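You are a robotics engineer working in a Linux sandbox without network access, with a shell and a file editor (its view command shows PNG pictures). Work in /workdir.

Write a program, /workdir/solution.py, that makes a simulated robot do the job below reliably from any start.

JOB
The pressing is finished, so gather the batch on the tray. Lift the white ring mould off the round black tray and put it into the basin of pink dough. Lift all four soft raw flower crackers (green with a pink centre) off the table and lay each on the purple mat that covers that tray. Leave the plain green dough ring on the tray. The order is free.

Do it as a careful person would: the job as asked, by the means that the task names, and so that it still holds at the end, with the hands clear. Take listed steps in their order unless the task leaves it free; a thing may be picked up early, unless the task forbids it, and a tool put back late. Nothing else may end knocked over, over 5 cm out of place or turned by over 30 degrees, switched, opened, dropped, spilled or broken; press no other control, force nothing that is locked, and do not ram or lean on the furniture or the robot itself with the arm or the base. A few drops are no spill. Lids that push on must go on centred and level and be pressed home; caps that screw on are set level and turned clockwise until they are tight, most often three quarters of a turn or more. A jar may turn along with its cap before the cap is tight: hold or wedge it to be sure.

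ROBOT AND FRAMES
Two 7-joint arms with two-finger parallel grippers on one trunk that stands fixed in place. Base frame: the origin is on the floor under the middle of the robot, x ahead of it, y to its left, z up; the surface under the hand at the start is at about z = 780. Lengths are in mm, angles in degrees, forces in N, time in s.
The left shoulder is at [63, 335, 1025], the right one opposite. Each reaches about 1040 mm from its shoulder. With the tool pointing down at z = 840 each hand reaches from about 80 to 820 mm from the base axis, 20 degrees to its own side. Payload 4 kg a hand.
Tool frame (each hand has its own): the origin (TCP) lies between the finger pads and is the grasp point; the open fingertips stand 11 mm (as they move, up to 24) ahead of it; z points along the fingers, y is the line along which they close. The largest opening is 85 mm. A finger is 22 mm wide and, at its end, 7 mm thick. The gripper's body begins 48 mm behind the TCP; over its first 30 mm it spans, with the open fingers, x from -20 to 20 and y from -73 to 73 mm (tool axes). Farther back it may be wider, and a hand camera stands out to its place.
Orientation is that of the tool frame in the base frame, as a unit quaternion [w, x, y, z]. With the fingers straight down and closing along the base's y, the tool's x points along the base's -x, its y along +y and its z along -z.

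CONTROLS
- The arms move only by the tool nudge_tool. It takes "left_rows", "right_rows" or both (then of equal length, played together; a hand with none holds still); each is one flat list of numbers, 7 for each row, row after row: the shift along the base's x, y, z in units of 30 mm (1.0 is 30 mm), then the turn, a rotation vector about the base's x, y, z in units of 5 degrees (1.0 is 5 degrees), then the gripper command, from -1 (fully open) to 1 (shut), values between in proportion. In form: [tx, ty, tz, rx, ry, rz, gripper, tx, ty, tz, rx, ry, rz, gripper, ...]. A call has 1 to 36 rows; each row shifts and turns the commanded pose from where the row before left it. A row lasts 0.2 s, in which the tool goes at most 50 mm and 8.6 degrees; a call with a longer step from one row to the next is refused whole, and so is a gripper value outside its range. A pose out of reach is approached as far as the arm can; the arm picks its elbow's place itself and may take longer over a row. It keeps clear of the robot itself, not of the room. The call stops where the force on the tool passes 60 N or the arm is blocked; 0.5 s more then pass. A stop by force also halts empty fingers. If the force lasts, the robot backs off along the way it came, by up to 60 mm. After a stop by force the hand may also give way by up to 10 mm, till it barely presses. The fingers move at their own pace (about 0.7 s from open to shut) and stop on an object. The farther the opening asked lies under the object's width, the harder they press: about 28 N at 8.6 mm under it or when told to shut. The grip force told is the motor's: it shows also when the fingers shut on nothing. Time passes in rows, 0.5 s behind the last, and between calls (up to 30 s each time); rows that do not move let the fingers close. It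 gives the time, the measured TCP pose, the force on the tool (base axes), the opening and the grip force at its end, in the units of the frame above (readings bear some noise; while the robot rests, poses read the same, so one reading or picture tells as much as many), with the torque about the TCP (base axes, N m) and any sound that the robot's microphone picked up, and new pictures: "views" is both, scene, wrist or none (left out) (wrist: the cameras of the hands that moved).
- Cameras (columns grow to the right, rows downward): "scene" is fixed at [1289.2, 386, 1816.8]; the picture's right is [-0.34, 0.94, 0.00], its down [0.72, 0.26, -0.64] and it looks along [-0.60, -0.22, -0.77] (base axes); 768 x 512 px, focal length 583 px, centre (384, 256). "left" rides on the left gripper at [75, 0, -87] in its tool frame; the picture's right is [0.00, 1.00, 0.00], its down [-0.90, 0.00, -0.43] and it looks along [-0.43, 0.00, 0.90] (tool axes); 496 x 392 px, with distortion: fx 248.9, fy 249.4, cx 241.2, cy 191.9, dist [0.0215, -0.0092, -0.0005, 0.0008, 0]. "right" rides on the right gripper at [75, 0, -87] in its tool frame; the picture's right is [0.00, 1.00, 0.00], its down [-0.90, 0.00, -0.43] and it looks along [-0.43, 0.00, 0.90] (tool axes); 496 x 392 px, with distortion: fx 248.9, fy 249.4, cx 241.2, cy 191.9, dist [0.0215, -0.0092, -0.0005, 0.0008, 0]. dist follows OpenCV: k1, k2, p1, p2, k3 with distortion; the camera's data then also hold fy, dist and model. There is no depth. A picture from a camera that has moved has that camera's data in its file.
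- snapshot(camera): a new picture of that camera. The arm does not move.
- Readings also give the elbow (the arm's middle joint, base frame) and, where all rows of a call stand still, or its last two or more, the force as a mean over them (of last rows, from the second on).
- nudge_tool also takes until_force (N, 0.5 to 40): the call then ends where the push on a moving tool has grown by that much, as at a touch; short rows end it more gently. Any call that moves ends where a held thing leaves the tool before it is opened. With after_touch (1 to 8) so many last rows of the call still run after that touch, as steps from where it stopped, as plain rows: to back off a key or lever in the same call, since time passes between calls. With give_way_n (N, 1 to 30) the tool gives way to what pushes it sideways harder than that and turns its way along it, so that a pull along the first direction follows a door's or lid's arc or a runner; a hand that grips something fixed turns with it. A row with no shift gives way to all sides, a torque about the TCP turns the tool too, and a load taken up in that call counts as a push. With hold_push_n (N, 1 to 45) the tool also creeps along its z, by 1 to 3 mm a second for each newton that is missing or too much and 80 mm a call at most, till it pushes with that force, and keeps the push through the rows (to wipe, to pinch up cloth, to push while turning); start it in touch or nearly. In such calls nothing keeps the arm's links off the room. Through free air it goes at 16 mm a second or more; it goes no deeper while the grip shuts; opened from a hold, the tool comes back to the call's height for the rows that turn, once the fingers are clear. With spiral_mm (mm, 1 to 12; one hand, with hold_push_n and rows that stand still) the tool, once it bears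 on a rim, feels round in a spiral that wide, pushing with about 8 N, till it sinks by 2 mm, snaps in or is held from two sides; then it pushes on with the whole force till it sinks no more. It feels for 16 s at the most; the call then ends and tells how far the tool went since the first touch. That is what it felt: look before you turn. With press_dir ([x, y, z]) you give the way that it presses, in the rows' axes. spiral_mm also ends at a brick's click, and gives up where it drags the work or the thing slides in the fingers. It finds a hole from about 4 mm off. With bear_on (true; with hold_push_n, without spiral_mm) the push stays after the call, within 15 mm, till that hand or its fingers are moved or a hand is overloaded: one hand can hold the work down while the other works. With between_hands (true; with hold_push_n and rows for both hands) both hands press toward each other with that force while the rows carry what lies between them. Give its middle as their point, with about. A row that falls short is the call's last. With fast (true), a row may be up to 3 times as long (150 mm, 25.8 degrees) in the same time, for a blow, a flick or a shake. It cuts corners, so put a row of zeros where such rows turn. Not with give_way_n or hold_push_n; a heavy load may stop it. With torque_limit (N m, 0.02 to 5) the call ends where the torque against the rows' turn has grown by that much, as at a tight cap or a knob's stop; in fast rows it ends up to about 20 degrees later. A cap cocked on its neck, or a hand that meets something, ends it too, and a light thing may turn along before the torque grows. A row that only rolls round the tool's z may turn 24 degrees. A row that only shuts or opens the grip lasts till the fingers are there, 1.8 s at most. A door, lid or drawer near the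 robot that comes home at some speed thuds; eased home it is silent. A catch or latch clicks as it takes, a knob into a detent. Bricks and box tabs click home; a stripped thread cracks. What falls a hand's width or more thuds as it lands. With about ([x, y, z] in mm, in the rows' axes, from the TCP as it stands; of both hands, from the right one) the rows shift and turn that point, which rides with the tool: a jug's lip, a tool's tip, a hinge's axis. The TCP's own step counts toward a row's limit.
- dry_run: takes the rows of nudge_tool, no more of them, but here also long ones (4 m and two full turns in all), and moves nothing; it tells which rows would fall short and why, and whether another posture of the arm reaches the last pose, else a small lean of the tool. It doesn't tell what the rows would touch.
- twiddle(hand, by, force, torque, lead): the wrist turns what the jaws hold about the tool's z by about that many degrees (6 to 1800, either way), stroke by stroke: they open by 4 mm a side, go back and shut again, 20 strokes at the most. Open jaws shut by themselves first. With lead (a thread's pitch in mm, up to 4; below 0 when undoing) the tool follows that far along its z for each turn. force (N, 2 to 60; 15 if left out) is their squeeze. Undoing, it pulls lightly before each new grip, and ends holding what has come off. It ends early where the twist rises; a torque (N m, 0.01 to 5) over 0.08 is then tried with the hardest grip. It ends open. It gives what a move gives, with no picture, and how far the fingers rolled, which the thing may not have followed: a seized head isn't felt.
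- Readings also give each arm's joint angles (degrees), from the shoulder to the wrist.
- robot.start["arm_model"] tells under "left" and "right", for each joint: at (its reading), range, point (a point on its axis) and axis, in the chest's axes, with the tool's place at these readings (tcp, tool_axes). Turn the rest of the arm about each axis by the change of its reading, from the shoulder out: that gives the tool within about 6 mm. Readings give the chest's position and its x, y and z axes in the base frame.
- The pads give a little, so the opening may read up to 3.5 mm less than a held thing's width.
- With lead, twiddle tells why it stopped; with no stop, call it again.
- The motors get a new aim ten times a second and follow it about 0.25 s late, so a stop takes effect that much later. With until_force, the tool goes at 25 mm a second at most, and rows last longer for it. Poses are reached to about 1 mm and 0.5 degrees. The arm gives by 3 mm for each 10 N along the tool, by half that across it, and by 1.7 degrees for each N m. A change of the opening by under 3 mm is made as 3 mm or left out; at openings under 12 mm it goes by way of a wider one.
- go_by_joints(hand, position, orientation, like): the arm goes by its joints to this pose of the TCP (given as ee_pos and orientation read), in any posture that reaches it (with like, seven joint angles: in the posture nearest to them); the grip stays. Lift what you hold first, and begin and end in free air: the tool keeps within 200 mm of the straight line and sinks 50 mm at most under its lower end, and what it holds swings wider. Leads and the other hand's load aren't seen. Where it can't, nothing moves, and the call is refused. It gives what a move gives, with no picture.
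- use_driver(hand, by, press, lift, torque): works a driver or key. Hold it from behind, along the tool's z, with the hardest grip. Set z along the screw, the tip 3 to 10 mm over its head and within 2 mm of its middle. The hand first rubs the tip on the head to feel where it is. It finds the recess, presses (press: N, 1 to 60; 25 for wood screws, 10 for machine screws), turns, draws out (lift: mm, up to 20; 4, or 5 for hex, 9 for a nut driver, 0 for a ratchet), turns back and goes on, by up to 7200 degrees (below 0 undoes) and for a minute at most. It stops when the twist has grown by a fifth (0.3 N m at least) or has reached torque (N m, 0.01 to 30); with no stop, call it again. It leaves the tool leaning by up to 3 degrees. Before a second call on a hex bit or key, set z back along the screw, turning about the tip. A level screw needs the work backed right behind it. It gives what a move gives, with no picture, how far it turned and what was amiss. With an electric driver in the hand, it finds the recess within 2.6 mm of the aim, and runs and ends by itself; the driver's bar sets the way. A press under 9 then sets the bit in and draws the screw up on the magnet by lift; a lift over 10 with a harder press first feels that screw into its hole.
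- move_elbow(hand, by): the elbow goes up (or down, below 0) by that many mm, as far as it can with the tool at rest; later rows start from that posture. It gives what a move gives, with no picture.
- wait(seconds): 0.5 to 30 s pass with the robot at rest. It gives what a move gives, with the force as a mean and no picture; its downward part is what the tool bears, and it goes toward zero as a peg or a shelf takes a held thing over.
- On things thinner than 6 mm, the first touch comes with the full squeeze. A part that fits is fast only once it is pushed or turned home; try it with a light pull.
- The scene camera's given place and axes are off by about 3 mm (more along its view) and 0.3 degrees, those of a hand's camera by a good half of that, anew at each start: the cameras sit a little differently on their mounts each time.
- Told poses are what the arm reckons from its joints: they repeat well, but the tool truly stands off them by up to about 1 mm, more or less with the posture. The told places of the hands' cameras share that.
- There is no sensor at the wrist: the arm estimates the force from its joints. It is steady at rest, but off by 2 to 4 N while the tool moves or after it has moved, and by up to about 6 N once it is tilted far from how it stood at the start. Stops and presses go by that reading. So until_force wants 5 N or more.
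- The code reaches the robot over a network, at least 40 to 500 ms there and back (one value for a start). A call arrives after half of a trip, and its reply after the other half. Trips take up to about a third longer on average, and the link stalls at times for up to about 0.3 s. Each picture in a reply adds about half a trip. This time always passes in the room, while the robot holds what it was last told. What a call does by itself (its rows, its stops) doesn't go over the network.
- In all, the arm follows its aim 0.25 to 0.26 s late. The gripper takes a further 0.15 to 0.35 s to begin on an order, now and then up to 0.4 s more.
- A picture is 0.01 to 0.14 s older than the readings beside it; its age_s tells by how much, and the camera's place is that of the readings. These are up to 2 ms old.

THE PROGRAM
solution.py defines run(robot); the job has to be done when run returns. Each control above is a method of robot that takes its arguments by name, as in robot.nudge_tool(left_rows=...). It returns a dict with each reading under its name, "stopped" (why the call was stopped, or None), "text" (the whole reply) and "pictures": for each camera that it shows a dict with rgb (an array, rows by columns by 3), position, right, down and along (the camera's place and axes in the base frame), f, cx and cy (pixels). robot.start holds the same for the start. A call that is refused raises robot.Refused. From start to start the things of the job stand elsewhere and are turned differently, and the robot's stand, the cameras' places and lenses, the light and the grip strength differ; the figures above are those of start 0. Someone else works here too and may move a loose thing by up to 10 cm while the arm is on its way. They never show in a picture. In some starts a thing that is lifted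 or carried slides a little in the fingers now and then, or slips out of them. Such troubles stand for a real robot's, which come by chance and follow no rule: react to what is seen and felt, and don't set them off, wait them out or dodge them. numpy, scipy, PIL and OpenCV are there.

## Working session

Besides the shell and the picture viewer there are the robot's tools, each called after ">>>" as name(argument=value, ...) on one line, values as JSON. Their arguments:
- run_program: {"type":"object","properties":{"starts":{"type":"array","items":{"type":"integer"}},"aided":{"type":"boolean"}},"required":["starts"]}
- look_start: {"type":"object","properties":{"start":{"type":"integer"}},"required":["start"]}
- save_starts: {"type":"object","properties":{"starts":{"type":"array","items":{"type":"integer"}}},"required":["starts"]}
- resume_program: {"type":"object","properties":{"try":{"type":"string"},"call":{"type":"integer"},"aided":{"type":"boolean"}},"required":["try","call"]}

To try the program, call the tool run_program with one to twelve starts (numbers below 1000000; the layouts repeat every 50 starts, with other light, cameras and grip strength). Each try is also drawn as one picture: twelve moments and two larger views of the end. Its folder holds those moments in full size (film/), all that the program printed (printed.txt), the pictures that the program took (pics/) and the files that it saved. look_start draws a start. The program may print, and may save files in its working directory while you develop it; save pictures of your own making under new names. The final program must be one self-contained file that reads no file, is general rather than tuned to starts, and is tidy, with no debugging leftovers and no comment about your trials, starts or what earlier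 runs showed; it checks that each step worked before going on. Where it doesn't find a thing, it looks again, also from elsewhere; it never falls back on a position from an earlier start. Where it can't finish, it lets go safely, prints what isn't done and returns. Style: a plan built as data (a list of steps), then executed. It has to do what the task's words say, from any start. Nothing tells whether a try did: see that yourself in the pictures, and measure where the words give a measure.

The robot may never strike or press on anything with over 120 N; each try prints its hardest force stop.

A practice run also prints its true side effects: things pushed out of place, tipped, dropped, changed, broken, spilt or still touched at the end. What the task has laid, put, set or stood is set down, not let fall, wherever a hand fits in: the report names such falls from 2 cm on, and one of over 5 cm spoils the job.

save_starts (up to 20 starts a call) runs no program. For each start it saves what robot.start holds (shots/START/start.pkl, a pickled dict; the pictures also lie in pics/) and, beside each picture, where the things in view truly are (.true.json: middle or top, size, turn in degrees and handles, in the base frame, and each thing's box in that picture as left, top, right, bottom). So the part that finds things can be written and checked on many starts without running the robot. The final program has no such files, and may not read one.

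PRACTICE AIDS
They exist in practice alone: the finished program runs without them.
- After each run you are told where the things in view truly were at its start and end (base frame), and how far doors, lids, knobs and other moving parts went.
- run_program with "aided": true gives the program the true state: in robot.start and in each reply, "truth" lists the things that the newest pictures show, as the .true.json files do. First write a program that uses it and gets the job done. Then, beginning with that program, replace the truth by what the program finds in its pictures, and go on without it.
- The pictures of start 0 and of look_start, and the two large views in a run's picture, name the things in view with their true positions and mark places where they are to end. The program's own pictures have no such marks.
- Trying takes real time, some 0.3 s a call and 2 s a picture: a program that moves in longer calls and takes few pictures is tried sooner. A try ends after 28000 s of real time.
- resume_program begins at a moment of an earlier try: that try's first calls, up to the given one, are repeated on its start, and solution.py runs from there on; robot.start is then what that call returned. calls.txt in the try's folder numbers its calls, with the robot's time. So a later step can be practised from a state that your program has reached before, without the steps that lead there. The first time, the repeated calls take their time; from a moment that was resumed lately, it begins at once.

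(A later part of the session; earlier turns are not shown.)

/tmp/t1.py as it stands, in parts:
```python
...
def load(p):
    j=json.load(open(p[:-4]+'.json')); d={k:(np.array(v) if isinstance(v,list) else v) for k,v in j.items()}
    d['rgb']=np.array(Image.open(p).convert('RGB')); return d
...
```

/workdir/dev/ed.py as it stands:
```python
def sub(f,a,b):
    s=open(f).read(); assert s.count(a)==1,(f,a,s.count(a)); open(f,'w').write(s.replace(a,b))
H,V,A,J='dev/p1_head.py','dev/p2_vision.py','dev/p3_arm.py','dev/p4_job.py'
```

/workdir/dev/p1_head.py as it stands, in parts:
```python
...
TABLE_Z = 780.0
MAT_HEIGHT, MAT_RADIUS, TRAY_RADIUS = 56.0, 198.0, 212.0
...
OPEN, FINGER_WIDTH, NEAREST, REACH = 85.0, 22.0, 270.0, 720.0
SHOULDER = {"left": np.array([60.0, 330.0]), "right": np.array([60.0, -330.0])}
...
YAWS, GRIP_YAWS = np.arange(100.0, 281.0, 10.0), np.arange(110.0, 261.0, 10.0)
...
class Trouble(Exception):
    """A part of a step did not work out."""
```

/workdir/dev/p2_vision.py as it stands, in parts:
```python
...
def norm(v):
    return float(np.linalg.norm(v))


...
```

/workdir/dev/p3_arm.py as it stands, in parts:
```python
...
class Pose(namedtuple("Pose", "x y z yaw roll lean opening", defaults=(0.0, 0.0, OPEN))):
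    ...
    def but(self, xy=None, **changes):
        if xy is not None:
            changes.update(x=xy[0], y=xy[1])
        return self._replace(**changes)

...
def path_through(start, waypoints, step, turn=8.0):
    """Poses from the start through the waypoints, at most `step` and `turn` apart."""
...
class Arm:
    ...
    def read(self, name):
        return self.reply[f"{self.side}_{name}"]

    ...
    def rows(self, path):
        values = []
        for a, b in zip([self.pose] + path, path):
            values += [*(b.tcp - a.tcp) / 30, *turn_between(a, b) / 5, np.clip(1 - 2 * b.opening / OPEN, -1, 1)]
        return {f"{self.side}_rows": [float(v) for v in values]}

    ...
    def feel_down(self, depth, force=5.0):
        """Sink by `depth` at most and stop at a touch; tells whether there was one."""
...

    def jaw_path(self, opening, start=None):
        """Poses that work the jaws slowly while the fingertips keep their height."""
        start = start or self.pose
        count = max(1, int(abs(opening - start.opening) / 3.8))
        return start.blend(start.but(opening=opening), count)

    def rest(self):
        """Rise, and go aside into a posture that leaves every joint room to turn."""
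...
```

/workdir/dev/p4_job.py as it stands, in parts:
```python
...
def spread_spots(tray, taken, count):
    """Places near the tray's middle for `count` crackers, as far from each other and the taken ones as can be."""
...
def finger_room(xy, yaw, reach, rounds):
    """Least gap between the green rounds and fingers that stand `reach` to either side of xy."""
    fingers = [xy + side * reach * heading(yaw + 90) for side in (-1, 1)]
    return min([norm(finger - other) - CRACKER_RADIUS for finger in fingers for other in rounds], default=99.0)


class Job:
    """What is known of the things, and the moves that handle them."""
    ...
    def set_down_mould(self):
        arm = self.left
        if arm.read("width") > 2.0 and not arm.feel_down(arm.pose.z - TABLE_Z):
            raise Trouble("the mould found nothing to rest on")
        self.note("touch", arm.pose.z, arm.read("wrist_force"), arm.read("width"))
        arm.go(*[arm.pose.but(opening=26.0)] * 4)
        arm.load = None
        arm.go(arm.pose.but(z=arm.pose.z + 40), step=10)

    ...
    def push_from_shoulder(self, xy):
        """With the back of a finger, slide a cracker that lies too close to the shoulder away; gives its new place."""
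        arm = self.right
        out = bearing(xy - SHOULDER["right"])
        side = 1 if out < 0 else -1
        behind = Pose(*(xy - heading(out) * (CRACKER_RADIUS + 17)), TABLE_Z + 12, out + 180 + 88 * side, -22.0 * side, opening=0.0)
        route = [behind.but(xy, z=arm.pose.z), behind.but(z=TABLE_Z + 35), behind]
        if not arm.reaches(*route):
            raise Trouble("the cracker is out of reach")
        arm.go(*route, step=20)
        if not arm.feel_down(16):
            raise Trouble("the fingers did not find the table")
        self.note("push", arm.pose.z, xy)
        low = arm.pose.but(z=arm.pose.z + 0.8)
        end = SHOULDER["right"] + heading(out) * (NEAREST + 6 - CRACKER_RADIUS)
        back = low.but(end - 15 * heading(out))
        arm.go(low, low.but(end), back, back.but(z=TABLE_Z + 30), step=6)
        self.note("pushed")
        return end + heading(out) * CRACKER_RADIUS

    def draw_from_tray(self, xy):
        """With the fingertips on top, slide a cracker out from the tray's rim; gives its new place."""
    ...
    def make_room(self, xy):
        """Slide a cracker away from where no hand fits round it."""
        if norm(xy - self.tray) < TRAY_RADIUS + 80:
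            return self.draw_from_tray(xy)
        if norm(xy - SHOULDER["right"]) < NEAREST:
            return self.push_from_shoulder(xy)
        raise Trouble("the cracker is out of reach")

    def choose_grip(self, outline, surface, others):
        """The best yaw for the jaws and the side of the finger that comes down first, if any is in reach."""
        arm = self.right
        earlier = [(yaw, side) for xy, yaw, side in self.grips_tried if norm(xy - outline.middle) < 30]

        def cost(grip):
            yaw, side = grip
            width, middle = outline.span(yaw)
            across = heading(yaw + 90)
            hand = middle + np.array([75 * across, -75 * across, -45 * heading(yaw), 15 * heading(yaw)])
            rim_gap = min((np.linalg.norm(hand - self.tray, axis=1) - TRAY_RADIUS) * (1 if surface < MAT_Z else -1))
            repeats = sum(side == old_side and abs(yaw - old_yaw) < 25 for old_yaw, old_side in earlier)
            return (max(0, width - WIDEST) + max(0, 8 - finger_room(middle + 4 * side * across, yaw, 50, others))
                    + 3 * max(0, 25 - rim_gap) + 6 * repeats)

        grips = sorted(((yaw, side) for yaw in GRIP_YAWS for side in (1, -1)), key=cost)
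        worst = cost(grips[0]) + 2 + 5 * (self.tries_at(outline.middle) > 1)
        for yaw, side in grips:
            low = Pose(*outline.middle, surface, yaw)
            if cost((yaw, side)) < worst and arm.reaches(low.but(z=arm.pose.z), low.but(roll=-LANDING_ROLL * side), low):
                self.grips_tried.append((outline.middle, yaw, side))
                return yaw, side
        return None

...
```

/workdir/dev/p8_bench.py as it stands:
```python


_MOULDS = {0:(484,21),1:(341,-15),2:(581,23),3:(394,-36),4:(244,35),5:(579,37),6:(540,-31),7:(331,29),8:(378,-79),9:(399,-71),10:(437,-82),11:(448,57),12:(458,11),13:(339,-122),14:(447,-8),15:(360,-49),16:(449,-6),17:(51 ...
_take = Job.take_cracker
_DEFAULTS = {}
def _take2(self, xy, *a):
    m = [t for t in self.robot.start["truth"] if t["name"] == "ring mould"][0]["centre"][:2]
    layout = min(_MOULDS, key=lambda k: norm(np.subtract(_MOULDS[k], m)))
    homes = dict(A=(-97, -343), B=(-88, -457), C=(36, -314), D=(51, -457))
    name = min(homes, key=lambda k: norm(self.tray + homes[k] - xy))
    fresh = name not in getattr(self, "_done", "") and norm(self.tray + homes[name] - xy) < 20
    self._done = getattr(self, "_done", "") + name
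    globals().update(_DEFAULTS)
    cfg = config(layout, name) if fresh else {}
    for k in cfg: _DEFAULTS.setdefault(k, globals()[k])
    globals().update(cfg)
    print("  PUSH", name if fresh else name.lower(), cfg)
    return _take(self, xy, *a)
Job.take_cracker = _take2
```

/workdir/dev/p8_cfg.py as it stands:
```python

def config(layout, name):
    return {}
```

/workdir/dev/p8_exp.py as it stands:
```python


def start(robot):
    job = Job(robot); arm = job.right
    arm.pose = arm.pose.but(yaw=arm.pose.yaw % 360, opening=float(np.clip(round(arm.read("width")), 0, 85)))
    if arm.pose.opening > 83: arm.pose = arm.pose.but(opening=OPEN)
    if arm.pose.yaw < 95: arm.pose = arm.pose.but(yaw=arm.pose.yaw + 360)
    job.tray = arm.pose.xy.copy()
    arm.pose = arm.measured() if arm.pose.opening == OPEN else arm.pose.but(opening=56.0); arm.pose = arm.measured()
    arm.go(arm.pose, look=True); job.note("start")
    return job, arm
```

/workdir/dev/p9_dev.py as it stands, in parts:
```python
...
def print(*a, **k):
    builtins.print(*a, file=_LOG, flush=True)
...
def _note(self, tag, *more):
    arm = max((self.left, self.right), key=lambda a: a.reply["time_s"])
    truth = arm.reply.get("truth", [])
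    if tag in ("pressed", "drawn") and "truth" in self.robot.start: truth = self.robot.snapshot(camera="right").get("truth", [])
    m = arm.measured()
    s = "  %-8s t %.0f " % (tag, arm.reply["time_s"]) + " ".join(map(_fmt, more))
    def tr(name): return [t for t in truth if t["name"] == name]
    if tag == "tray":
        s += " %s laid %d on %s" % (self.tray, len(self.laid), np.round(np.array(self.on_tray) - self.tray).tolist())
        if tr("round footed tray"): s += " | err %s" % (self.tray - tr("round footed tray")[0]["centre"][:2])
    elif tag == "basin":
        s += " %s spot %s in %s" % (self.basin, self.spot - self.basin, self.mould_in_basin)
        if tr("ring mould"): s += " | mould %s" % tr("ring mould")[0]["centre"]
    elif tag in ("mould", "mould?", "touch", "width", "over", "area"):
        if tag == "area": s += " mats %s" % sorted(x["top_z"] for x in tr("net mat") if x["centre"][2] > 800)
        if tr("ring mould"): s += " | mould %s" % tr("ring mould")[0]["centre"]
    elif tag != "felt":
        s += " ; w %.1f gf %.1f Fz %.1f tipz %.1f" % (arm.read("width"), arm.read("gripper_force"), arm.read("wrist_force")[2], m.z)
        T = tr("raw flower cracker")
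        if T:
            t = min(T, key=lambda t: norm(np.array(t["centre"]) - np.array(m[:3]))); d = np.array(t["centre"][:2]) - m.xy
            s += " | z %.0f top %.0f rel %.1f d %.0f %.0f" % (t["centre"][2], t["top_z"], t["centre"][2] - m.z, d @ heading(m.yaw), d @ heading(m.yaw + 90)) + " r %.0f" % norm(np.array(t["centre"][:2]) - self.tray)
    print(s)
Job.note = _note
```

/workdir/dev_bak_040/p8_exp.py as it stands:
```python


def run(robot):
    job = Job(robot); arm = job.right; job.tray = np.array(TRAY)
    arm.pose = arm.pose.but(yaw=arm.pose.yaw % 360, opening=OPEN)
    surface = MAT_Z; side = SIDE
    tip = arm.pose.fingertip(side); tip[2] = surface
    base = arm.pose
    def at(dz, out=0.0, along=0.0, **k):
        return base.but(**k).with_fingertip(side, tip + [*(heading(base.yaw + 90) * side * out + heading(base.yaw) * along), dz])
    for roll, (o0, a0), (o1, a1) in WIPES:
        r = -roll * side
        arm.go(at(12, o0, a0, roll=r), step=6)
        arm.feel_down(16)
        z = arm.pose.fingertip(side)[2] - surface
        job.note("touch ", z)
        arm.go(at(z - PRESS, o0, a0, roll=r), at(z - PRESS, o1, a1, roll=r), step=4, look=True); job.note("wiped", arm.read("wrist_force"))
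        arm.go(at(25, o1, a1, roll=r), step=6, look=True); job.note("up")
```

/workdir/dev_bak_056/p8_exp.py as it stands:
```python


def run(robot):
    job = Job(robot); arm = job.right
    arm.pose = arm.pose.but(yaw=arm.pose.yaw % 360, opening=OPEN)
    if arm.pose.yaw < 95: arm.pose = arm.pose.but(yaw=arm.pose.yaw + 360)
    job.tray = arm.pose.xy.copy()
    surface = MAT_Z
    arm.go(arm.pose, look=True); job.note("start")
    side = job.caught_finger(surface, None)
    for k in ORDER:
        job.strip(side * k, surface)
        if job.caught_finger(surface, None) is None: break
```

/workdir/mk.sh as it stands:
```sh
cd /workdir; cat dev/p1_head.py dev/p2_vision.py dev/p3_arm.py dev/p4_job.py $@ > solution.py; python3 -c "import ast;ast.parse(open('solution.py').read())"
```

View /workdir/v/a.png

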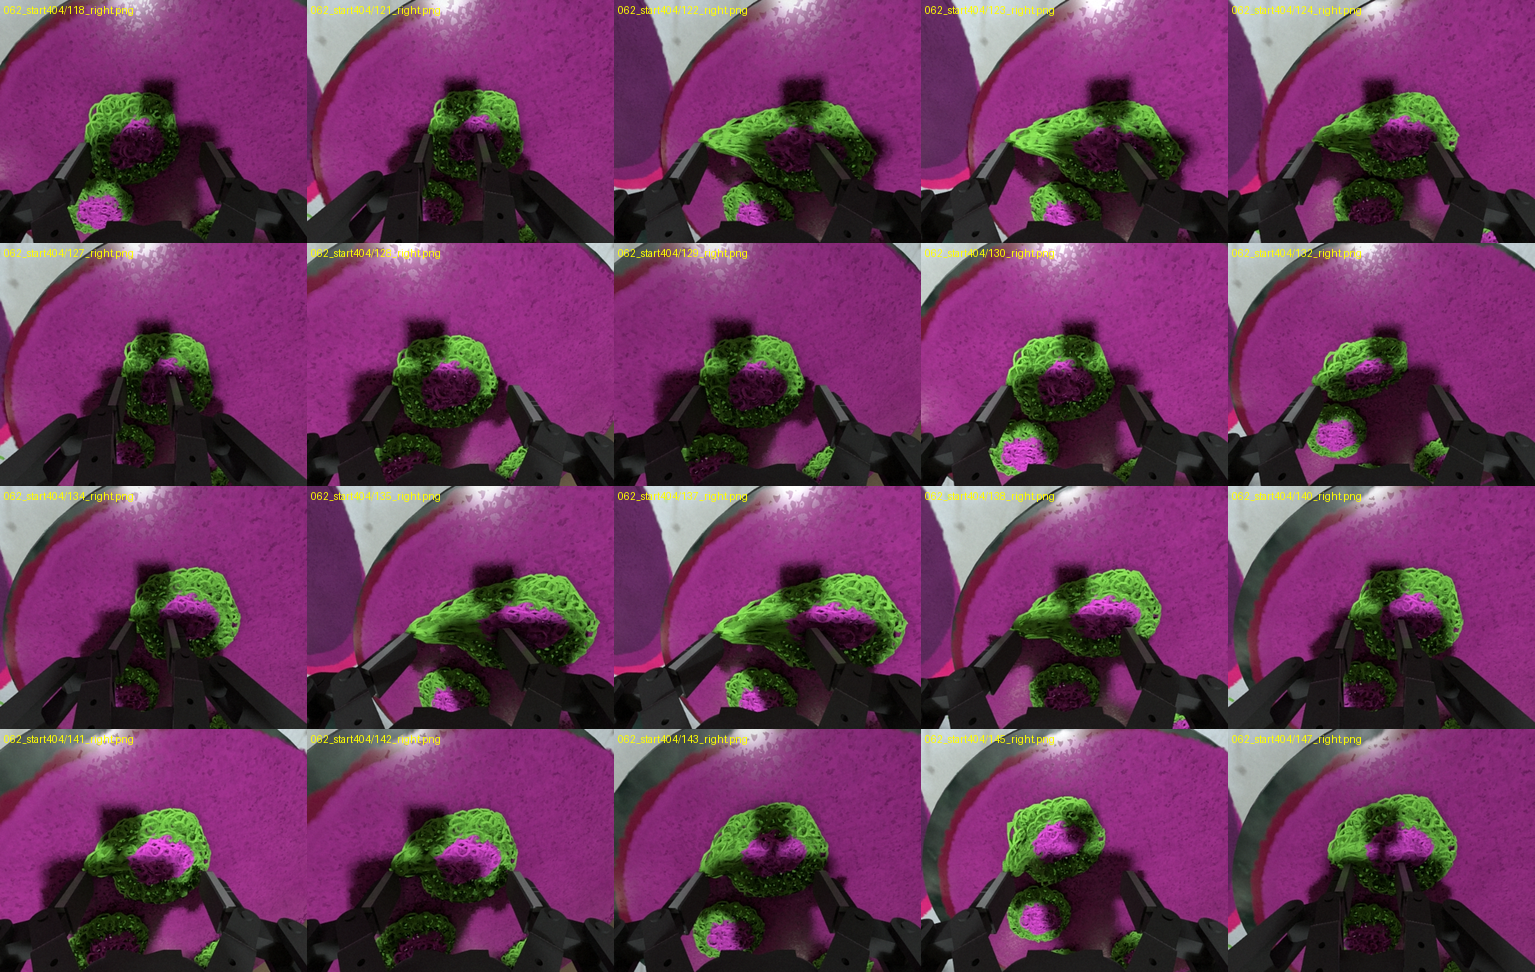

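```bash
cd /workdir && sed -n '/PUSH [bB]/,$p' runs/062_start354/log.txt | cut -c1-170 | head -50; grep -l "fell short" runs/0[4-6]*/log.txt runs/0[4-6]*/printed.txt
```

```text
  PUSH B {}
  push     t 251 781.06 [ 273.3 -399.9] ; w 0.0 gf 31.9 Fz -0.3 tipz 781.1 | z 784 top 793 rel 2.9 d 1 52 r 464
  pushed   t 256  ; w 0.0 gf 32.8 Fz -1.1 tipz 810.0 | z 784 top 793 rel -26.0 d 5 53 r 478
  felt     t 266 -1 778.90 True 1.00 86.34 110.00 [ -28. -480.]
  level    t 269  ; w 85.6 gf 0.8 Fz 7.3 tipz 779.7 | z 784 top 794 rel 4.3 d 7 3 r 478
  jaws     t 272 1.00 0.77 0.79 ; w 55.2 gf 0.7 Fz 6.6 tipz 779.7 | z 788 top 802 rel 8.3 d 6 5 r 479
  jaws     t 274 1.00 0.80 0.79 ; w 55.2 gf 0.5 Fz -0.8 tipz 861.1 | z 869 top 882 rel 7.9 d 5 4 r 479
Setback before cracker 4 lies on the mat: the right hand fell short of its goal
  down     t 286  ; w 55.2 gf 1.2 Fz 0.5 tipz 791.2 | z 798 top 811 rel 6.8 d 5 4 r 479
  open     t 288  ; w 85.2 gf 0.0 Fz 0.6 tipz 782.6 | z 785 top 795 rel 2.4 d 5 -0 r 476
  raised   t 290 24 0.00 0.18 0.00 ; w 85.2 gf 0.1 Fz -0.3 tipz 804.1 | z 785 top 795 rel -19.1 d 5 -0 r 476
  raised   t 291 48 0.00 0.00 0.00 ; w 85.2 gf 0.0 Fz -0.1 tipz 828.6 | z 785 top 795 rel -43.6 d 6 -0 r 476
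  tray     t 305  [350.  56.] laid 3 on [[62.0, -68.0], [-2.0, 128.0], [-90.0, 42.0], [76.0, 42.0]] | err [ 1. -2.]
  PUSH d {}
  felt     t 323 1 780.01 True 0.90 81.93 110.00 [ -19. -476.]
  level    t 326  ; w 85.6 gf 1.5 Fz 3.1 tipz 779.9 | z 784 top 794 rel 4.1 d 4 16 r 475
  jaws     t 328 0.98 0.87 0.87 ; w 55.2 gf 2.2 Fz 2.9 tipz 780.3 | z 790 top 803 rel 9.7 d 4 6 r 471
  jaws     t 330 0.98 0.86 0.82 ; w 54.8 gf 0.5 Fz -0.5 tipz 860.9 | z 871 top 885 rel 10.1 d 4 7 r 471
  jaws     t 334 0.86 0.87 0.72 ; w 54.8 gf 0.6 Fz -0.9 tipz 860.8 | z 871 top 885 rel 10.2 d 3 7 r 94
  down     t 335  ; w 54.8 gf 0.0 Fz -0.8 tipz 845.7 | z 856 top 870 rel 10.3 d 3 6 r 94
  open     t 338  ; w 85.2 gf 0.1 Fz -1.4 tipz 838.0 | z 841 top 851 rel 3.0 d 3 -4 r 84
  raised   t 339 24 813.00 0.90 0.00 ; w 85.2 gf 0.0 Fz -1.4 tipz 860.2 | z 848 top 864 rel -12.2 d 4 -5 r 83
  strip    t 339 -1 0 ; w 85.2 gf 0.0 Fz -1.4 tipz 860.2 | z 848 top 864 rel -12.2 d 4 -5 r 83
  pressed  t 345  ; w 34.4 gf 0.6 Fz 4.2 tipz 846.0 | z 841 top 849 rel -5.0 d 4 23 r 85
  drawn    t 348  ; w 86.0 gf 2.2 Fz 4.4 tipz 853.2 | z 840 top 847 rel -13.2 d 3 46 r 85
  raised   t 350 24 0.00 0.00 0.07 ; w 85.2 gf 0.1 Fz 0.3 tipz 859.9 | z 840 top 848 rel -19.9 d 4 47 r 85
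  raised   t 352 48 0.00 0.00 0.48 ; w 85.2 gf 0.1 Fz -0.6 tipz 883.9 | z 840 top 848 rel -43.9 d 4 47 r 85
  tray     t 356  [350.  56.] laid 4 on [[62.0, -68.0], [-2.0, 128.0], [-90.0, 42.0], [76.0, 42.0], [-44.0, -60.0]] | err [ 1. -2.]
runs/047_start214/log.txt
runs/047_start55/log.txt
runs/062_start354/log.txt
runs/060_start312/printed.txt
```

```bash
cd /workdir && awk '$2>270 && $2<290' runs/062_start354/calls.txt; cat > dev/x1.py <<'P'


def run(robot):
    job, arm = start(robot)
    tray = np.array([350.0, 56.0])
    on = [tray + v for v in np.array([[62.0, -68.0], [-2.0, 128.0], [-90.0, 42.0], [76.0, 42.0]])]
    print(arm.pose, arm.read("joint angles"))
    spot = spread_spots(tray, on, 1)[0]
    print(spot)
    for yaw in YAWS:
        for via in ([], [arm.pose.but((380, -300))]):
            path = path_through(arm.pose, via + [arm.pose.but(spot, yaw=yaw)], 35)
            text = robot.dry_run(**arm.rows(path))["text"]
            print(yaw, len(via), round(finger_room(spot, yaw, 70, on)), text[:300].replace("\n", " ") if "fall short" in text else "ok")
P
sh mk.sh dev/p9_dev.py dev/p8_exp.py dev/x1.py
```

```text
133 271.5 s nudge_tool
134 274.0 s nudge_tool
135 277.4 s nudge_tool
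136 278.4 s nudge_tool
137 282.2 s nudge_tool
138 284.7 s nudge_tool
139 286.0 s nudge_tool
140 288.1 s nudge_tool
141 289.7 s nudge_tool
```

>>> resume_program(try="062_start354", call=134, aided=true)

```text
start 354: the program ran to its end; ended at 283 s after 39 calls; force stops 0; side effects: raw is still touched; picture: runs/063_start354/film.png
truly, at the start (base frame, mm): ring mould middle [244.0, 35.0, 842.0], turned 169.0 degrees; pink dough basin middle [684.0, 500.0, 863.0], turned -90.0 degrees; raw flower cracker middle [252.0, -285.0, 784.0]; round tray top top [349.0, 58.0, 832.0], turned -90.0 degrees; raw flower cracker middle [261.0, -399.0, 784.0]; raw flower cracker middle [385.0, -256.0, 785.0]; raw flower cracker middle [400.0, -399.0, 784.0]; net mat middle [353.0, 62.0, 833.0], its own corners [[211.0, 208.0, 833.0], [220.0, -94.0, 833.0], [495.0, -84.0, 833.0], [485.0, 216.0, 833.0]], 100% lying open; net mat middle [348.0, 58.0, 834.0], its own corners [[218.0, 207.0, 834.0], [196.0, -74.0, 834.0], [478.0, -92.0, 834.0], [483.0, 204.0, 834.0]], 100% lying open; net mat middle [340.0, 53.0, 835.0], its own corners [[200.0, 193.0, 835.0], [202.0, -85.0, 835.0], [462.0, -101.0, 835.0], [479.0, 192.0, 835.0]], 100% lying open; round footed tray middle [349.0, 58.0, 806.0], turned -90.0 degrees; green dough ring middle [336.0, 192.0, 839.0]
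truly, at the end (base frame, mm): ring mould middle [745.0, 543.0, 793.0], turned 161.0 degrees; pink dough basin middle [684.0, 500.0, 863.0], turned -90.0 degrees; raw flower cracker middle [414.0, -15.0, 840.0]; round tray top top [349.0, 58.0, 832.0], turned -90.0 degrees; raw flower cracker middle [310.0, -421.0, 868.0]; raw flower cracker middle [266.0, 98.0, 841.0]; raw flower cracker middle [427.0, 98.0, 841.0]; pink dough paddle middle [553.0, 487.0, 893.0], turned 30.0 degrees; pink dough plunger middle [292.0, 459.0, 815.0], turned 16.0 degrees; pink dough press middle [288.0, 472.0, 813.0], turned 16.0 degrees; green dough paddle middle [266.0, 676.0, 932.0], turned 121.0 degrees; bamboo stick middle [399.0, 451.0, 782.0], turned -86.0 degrees; packing strap offcut middle [462.0, 386.0, 780.0], its own corners [[365.0, 369.0, 780.0], [359.0, 352.0, 780.0], [564.0, 405.0, 780.0], [560.0, 419.0, 780.0]], 100% lying open; net mat middle [655.0, -290.0, 781.0], its own corners [[531.0, -125.0, 781.0], [519.0, -442.0, 781.0], [808.0, -426.0, 781.0], [791.0, -138.0, 784.0]], 100% lying open; pink dough middle [624.0, 484.0, 806.0]; green dough ring middle [337.0, 190.0, 839.0]
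```

```bash
cd /workdir && cat runs/063_start354/log.txt | cut -c1-330
```

```text
  start    t 275  ; w 55.2 gf 0.8 Fz -0.8 tipz 860.9 | z 868 top 881 rel 7.1 d 5 4 r 7
Pose(x=np.float64(315.5902816883283), y=np.float64(-424.5442896783592), z=np.float64(861.2085330475734), yaw=np.float64(109.79058741689178), roll=np.float64(-0.027852685258702607), lean=np.float64(0.15966602402547003), opening=np.float64(56.0)) [97.4, -30.9, 99.3, 132.6, 41.1, 50.0, -96.1]
[295. -14.]
100.0 0 3 right hand would fall short: row 11, 12 (row 11: joint 1, 7 at its end (1 is at the shoulder); short by 15.0 mm and 0.0 degrees; another posture of the arm reaches the last pose)
100.0 1 3 right hand would fall short: row 13, 14 (row 13: joint 1, 7 at its end (1 is at the shoulder); short by 13.0 mm and 1.0 degrees; another posture of the arm reaches the last pose)
110.0 0 10 right hand would fall short: row 11, 12 (row 11: joint 1, 7 at its end (1 is at the shoulder); short by 8.0 mm and 0.0 degrees; another posture of the arm reaches the last pose)
110.0 1 10 right hand would fall short: row 13, 14 (row 13: joint 1, 7 at its end (1 is at the shoulder); short by 10.0 mm and 0.0 degrees; another posture of the arm reaches the last pose)
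120.0 0 19 right hand would fall short: row 11, 12 (row 11: joint 1 at its end (1 is at the shoulder); short by 9.0 mm and 0.0 degrees; another posture of the arm reaches the last pose)
120.0 1 19 right hand would fall short: row 13, 14 (row 13: joint 1 at its end (1 is at the shoulder); short by 9.0 mm and 1.0 degrees; another posture of the arm reaches the last pose)
130.0 0 31 right hand would fall short: row 11, 12 (row 11: joint 1 at its end (1 is at the shoulder); short by 8.0 mm and 1.0 degrees; another posture of the arm reaches the last pose)
130.0 1 31 right hand would fall short: row 13, 14 (row 13: joint 1 at its end (1 is at the shoulder); short by 9.0 mm and 1.0 degrees; another posture of the arm reaches the last pose)
140.0 0 43 right hand would fall short: row 11, 12 (row 11: joint 1 at its end (1 is at the shoulder); short by 9.0 mm and 1.0 degrees; another posture of the arm reaches the last pose)
140.0 1 43 right hand would fall short: row 13, 14 (row 13: joint 1 at its end (1 is at the shoulder); short by 9.0 mm and 1.0 degrees; another posture of the arm reaches the last pose)
150.0 0 41 right hand would fall short: row 11, 12 (row 11: joint 1 at its end (1 is at the shoulder); short by 9.0 mm and 1.0 degrees; another posture of the arm reaches the last pose)
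150.0 1 41 right hand would fall short: row 13, 14 (row 13: joint 1 at its end (1 is at the shoulder); short by 9.0 mm and 1.0 degrees; another posture of the arm reaches the last pose)
160.0 0 29 right hand would fall short: row 11, 12 (row 11: joint 1 at its end (1 is at the shoulder); short by 10.0 mm and 1.0 degrees; another posture of the arm reaches the last pose)
160.0 1 29 right hand would fall short: row 13, 14 (row 13: joint 1 at its end (1 is at the shoulder); short by 10.0 mm and 2.0 degrees; another posture of the arm reaches the last pose)
170.0 0 18 right hand would fall short: row 11, 12 (row 11: joint 1 at its end (1 is at the shoulder); short by 10.0 mm and 1.0 degrees; another posture of the arm reaches the last pose)
170.0 1 18 right hand would fall short: row 13, 14 (row 13: joint 1 at its end (1 is at the shoulder); short by 10.0 mm and 2.0 degrees; another posture of the arm reaches the last pose)
180.0 0 9 right hand would fall short: row 11, 12 (row 11: joint 1 at its end (1 is at the shoulder); short by 10.0 mm and 2.0 degrees; another posture of the arm reaches the last pose)
180.0 1 9 right hand would fall short: row 13, 14 (row 13: joint 1 at its end (1 is at the shoulder); short by 10.0 mm and 2.0 degrees; another posture of the arm reaches the last pose)
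190.0 0 3 right hand would fall short: row 11, 12 (row 11: joint 1 at its end (1 is at the shoulder); short by 10.0 mm and 2.0 degrees; another posture of the arm reaches the last pose)
190.0 1 3 right hand would fall short: row 15, 16 (row 15: joint 1 at its end (1 is at the shoulder); short by 16.0 mm and 4.0 degrees; another posture of the arm reaches the last pose)
200.0 0 2 right hand would fall short: row 11, 12 (row 11: joint 1 at its end (1 is at the shoulder); short by 10.0 mm and 2.0 degrees; another posture of the arm reaches the last pose)
200.0 1 2 right hand would fall short: row 16, 17 (row 16: joint 1 at its end (1 is at the shoulder); short by 17.0 mm and 5.0 degrees; another posture of the arm reaches the last pose)
210.0 0 5 right hand would fall short: row 12, 13 (row 12: joint 1 at its end (1 is at the shoulder); short by 12.0 mm and 3.0 degrees; another posture of the arm reaches the last pose)
210.0 1 5 right hand would fall short: row 17, 18 (row 17: joint 1 at its end (1 is at the shoulder); short by 20.0 mm and 7.0 degrees; another posture of the arm reaches the last pose)
220.0 0 13 right hand would fall short: row 13, 14 (row 13: joint 1 at its end (1 is at the shoulder); short by 15.0 mm and 4.0 degrees; another posture of the arm reaches the last pose)
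220.0 1 13 right hand would fall short: row 18, 19 (row 18: joint 1 at its end (1 is at the shoulder); short by 22.0 mm and 8.0 degrees; another posture of the arm reaches the last pose)
230.0 0 24 right hand would fall short: row 15, 16 (row 15: joint 1 at its end (1 is at the shoulder); short by 19.0 mm and 5.0 degrees; another posture of the arm reaches the last pose)
230.0 1 24 right hand would fall short: row 19, 20, 21 (row 19: joint 1 at its end (1 is at the shoulder); short by 6.0 mm and 3.0 degrees; another posture of the arm reaches the last pose)
240.0 0 21 right hand would fall short: row 16, 17 (row 16: joint 1 at its end (1 is at the shoulder); short by 21.0 mm and 7.0 degrees; another posture of the arm reaches the last pose)
240.0 1 21 right hand would fall short: row 20, 21, 22 (row 20: joint 1 at its end (1 is at the shoulder); short by 8.0 mm and 4.0 degrees; another posture of the arm reaches the last pose)
250.0 0 11 right hand would fall short: row 17, 18 (row 17: joint 1 at its end (1 is at the shoulder); short by 23.0 mm and 8.0 degrees; another posture of the arm reaches the last pose)
250.0 1 11 right hand would fall short: row 21, 22, 23 (row 21: joint 1 at its end (1 is at the shoulder); short by 11.0 mm and 5.0 degrees; another posture of the arm reaches the last pose)
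260.0 0 4 right hand would fall short: row 18, 19 (row 18: joint 1 at its end (1 is at the shoulder); short by 23.0 mm and 8.0 degrees; another posture of the arm reaches the last pose)
260.0 1 4 right hand would fall short: row 22, 23, 24 (row 22: joint 1 at its end (1 is at the shoulder); short by 13.0 mm and 7.0 degrees; another posture of the arm reaches the last pose)
270.0 0 1 right hand would fall short: row 19, 20, 21 (row 19: joint 1 at its end (1 is at the shoulder); short by 7.0 mm and 3.0 degrees; another posture of the arm reaches the last pose)
270.0 1 1 right hand would fall short: row 24, 25, 26 (row 24: joint 1 at its end (1 is at the shoulder); short by 15.0 mm and 8.0 degrees; another posture of the arm reaches the last pose)
280.0 0 3 right hand would fall short: row 20, 21, 22 (row 20: joint 1 at its end (1 is at the shoulder); short by 9.0 mm and 4.0 degrees; another posture of the arm reaches the last pose)
280.0 1 3 right hand would fall short: row 24, 25, 26, 27 (row 24: joint 1 at its end (1 is at the shoulder); short by 4.0 mm and 2.0 degrees; another posture of the arm reaches the last pose)
```

```bash
cd /workdir && python3 - <<'P'
import pickle,glob
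s=pickle.load(open(sorted(glob.glob('shots/*/start.pkl'))[0],'rb'))
m=s['arm_model']['right']
print([ (j['range']) for j in m['joints']] if isinstance(m,dict) and 'joints' in m else m)
P
grep -B8 "fell short" runs/047_start214/log.txt runs/047_start55/log.txt | cut -c1-150 | grep -i "push\|fell\|felt"
```

```text
{'at': [63.96, 18.98, 98.89, 83.25, -18.99, 99.24, -147.77], 'range': [[-175.0, 175.0], [-126.0, 126.0], [-175.0, 175.0], [2.0, 145.0], [-175.0, 175.0], [-117.0, 117.0], [-175.0, 175.0]], 'point': [[60.0, -330.0, -128.4], [64.8, -332.4, 0.0], [100.6, -273.7, 198.9], [134.1, -207.3, 395.8], [311.6, -312.2, 427.3], [400.1, -367.8, 444.4], [400.2, -367.8, 276.9]], 'axis': [[0.0, 0.0, 1.0], [-0.8985, 0.4391, 0.0], [-0.1428, -0.2922, -0.9456], [0.549, 0.7716, -0.3213], [-0.8346, 0.5268, -0.161], [0.5338, 0.8456, -0.0002], [-0.0002, 0.0004, 1.0]], 'slides': [False, False, False, False, False, False, False], 'tcp': [400.2, -367.8, 134.9], 'tool_axes': [[-1.0, 0.0005, -0.0002], [0.0005, 1.0, -0.0004], [0.0002, -0.0004, -1.0]]}
runs/047_start214/log.txt:Setback while recovering: the right hand fell short of its goal
runs/047_start214/log.txt:Setback while recovering: the right hand fell short of its goal
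runs/047_start214/log.txt:Setback while recovering: the right hand fell short of its goal
runs/047_start55/log.txt:Setback while recovering: the right hand fell short of its goal
```

```bash
cd /workdir && cp -r dev dev_bak_063 && python3 - <<'P'
exec(open('dev/ed.py').read())
sub(A, '''    def jaw_path(self''', '''    def land(self, depth):
        """Feel down until two touches agree, as the force reading alone may feign one; tells whether they did."""
        bottom, last = self.pose.z - depth, np.inf
        while self.feel_down(self.pose.z - bottom):
            if last - self.pose.z < 4:
                return True
            last = self.pose.z
        return False

    def jaw_path(self''')
sub(J, '''not arm.feel_down(arm.pose.z - TABLE_Z):''', '''not arm.land(arm.pose.z - TABLE_Z):''')
sub(J, '''        if not arm.feel_down(16):''', '''        if not arm.land(16):''')
sub(J, '''        """Slide a cracker away from where no hand fits round it."""
        if norm(xy - self.tray) < TRAY_RADIUS + 80:
            return self.draw_from_tray(xy)
        if norm(xy - SHOULDER["right"]) < NEAREST:
            return self.push_from_shoulder(xy)
        raise Trouble("the cracker is out of reach")
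''', '''        """Slide a cracker away from where no hand fits round it; gives its new place."""
        if norm(xy - self.tray) < TRAY_RADIUS + 80:
            xy = self.draw_from_tray(xy)
        elif norm(xy - SHOULDER["right"]) < NEAREST:
            xy = self.push_from_shoulder(xy)
        else:
            raise Trouble("the cracker is out of reach")
        self.right.rest()
        return xy
''')
sub(J, '''        """The best yaw for the jaws and the side of the finger that comes down first, if any is in reach."""''',
'''        """The best yaw for the jaws and the side of the finger that comes down first, if any is in reach.

        Of grips that cost the same, the one that comes earlier in GRIP_YAWS is taken.
        """''')
s=open('dev/p9_dev.py').read()
s=s.replace('''    print(s)
Job.note''','''    if tag in ("down", "level"): s += " J %s" % np.round(arm.read("joint angles")).astype(int).tolist()
    print(s)
Job.note''')
open('dev/p9_dev.py','w').write(s)
P
sh mk.sh dev/p9_dev.py dev/p8_cfg.py dev/p8_bench.py
```

```text
(no output)
```

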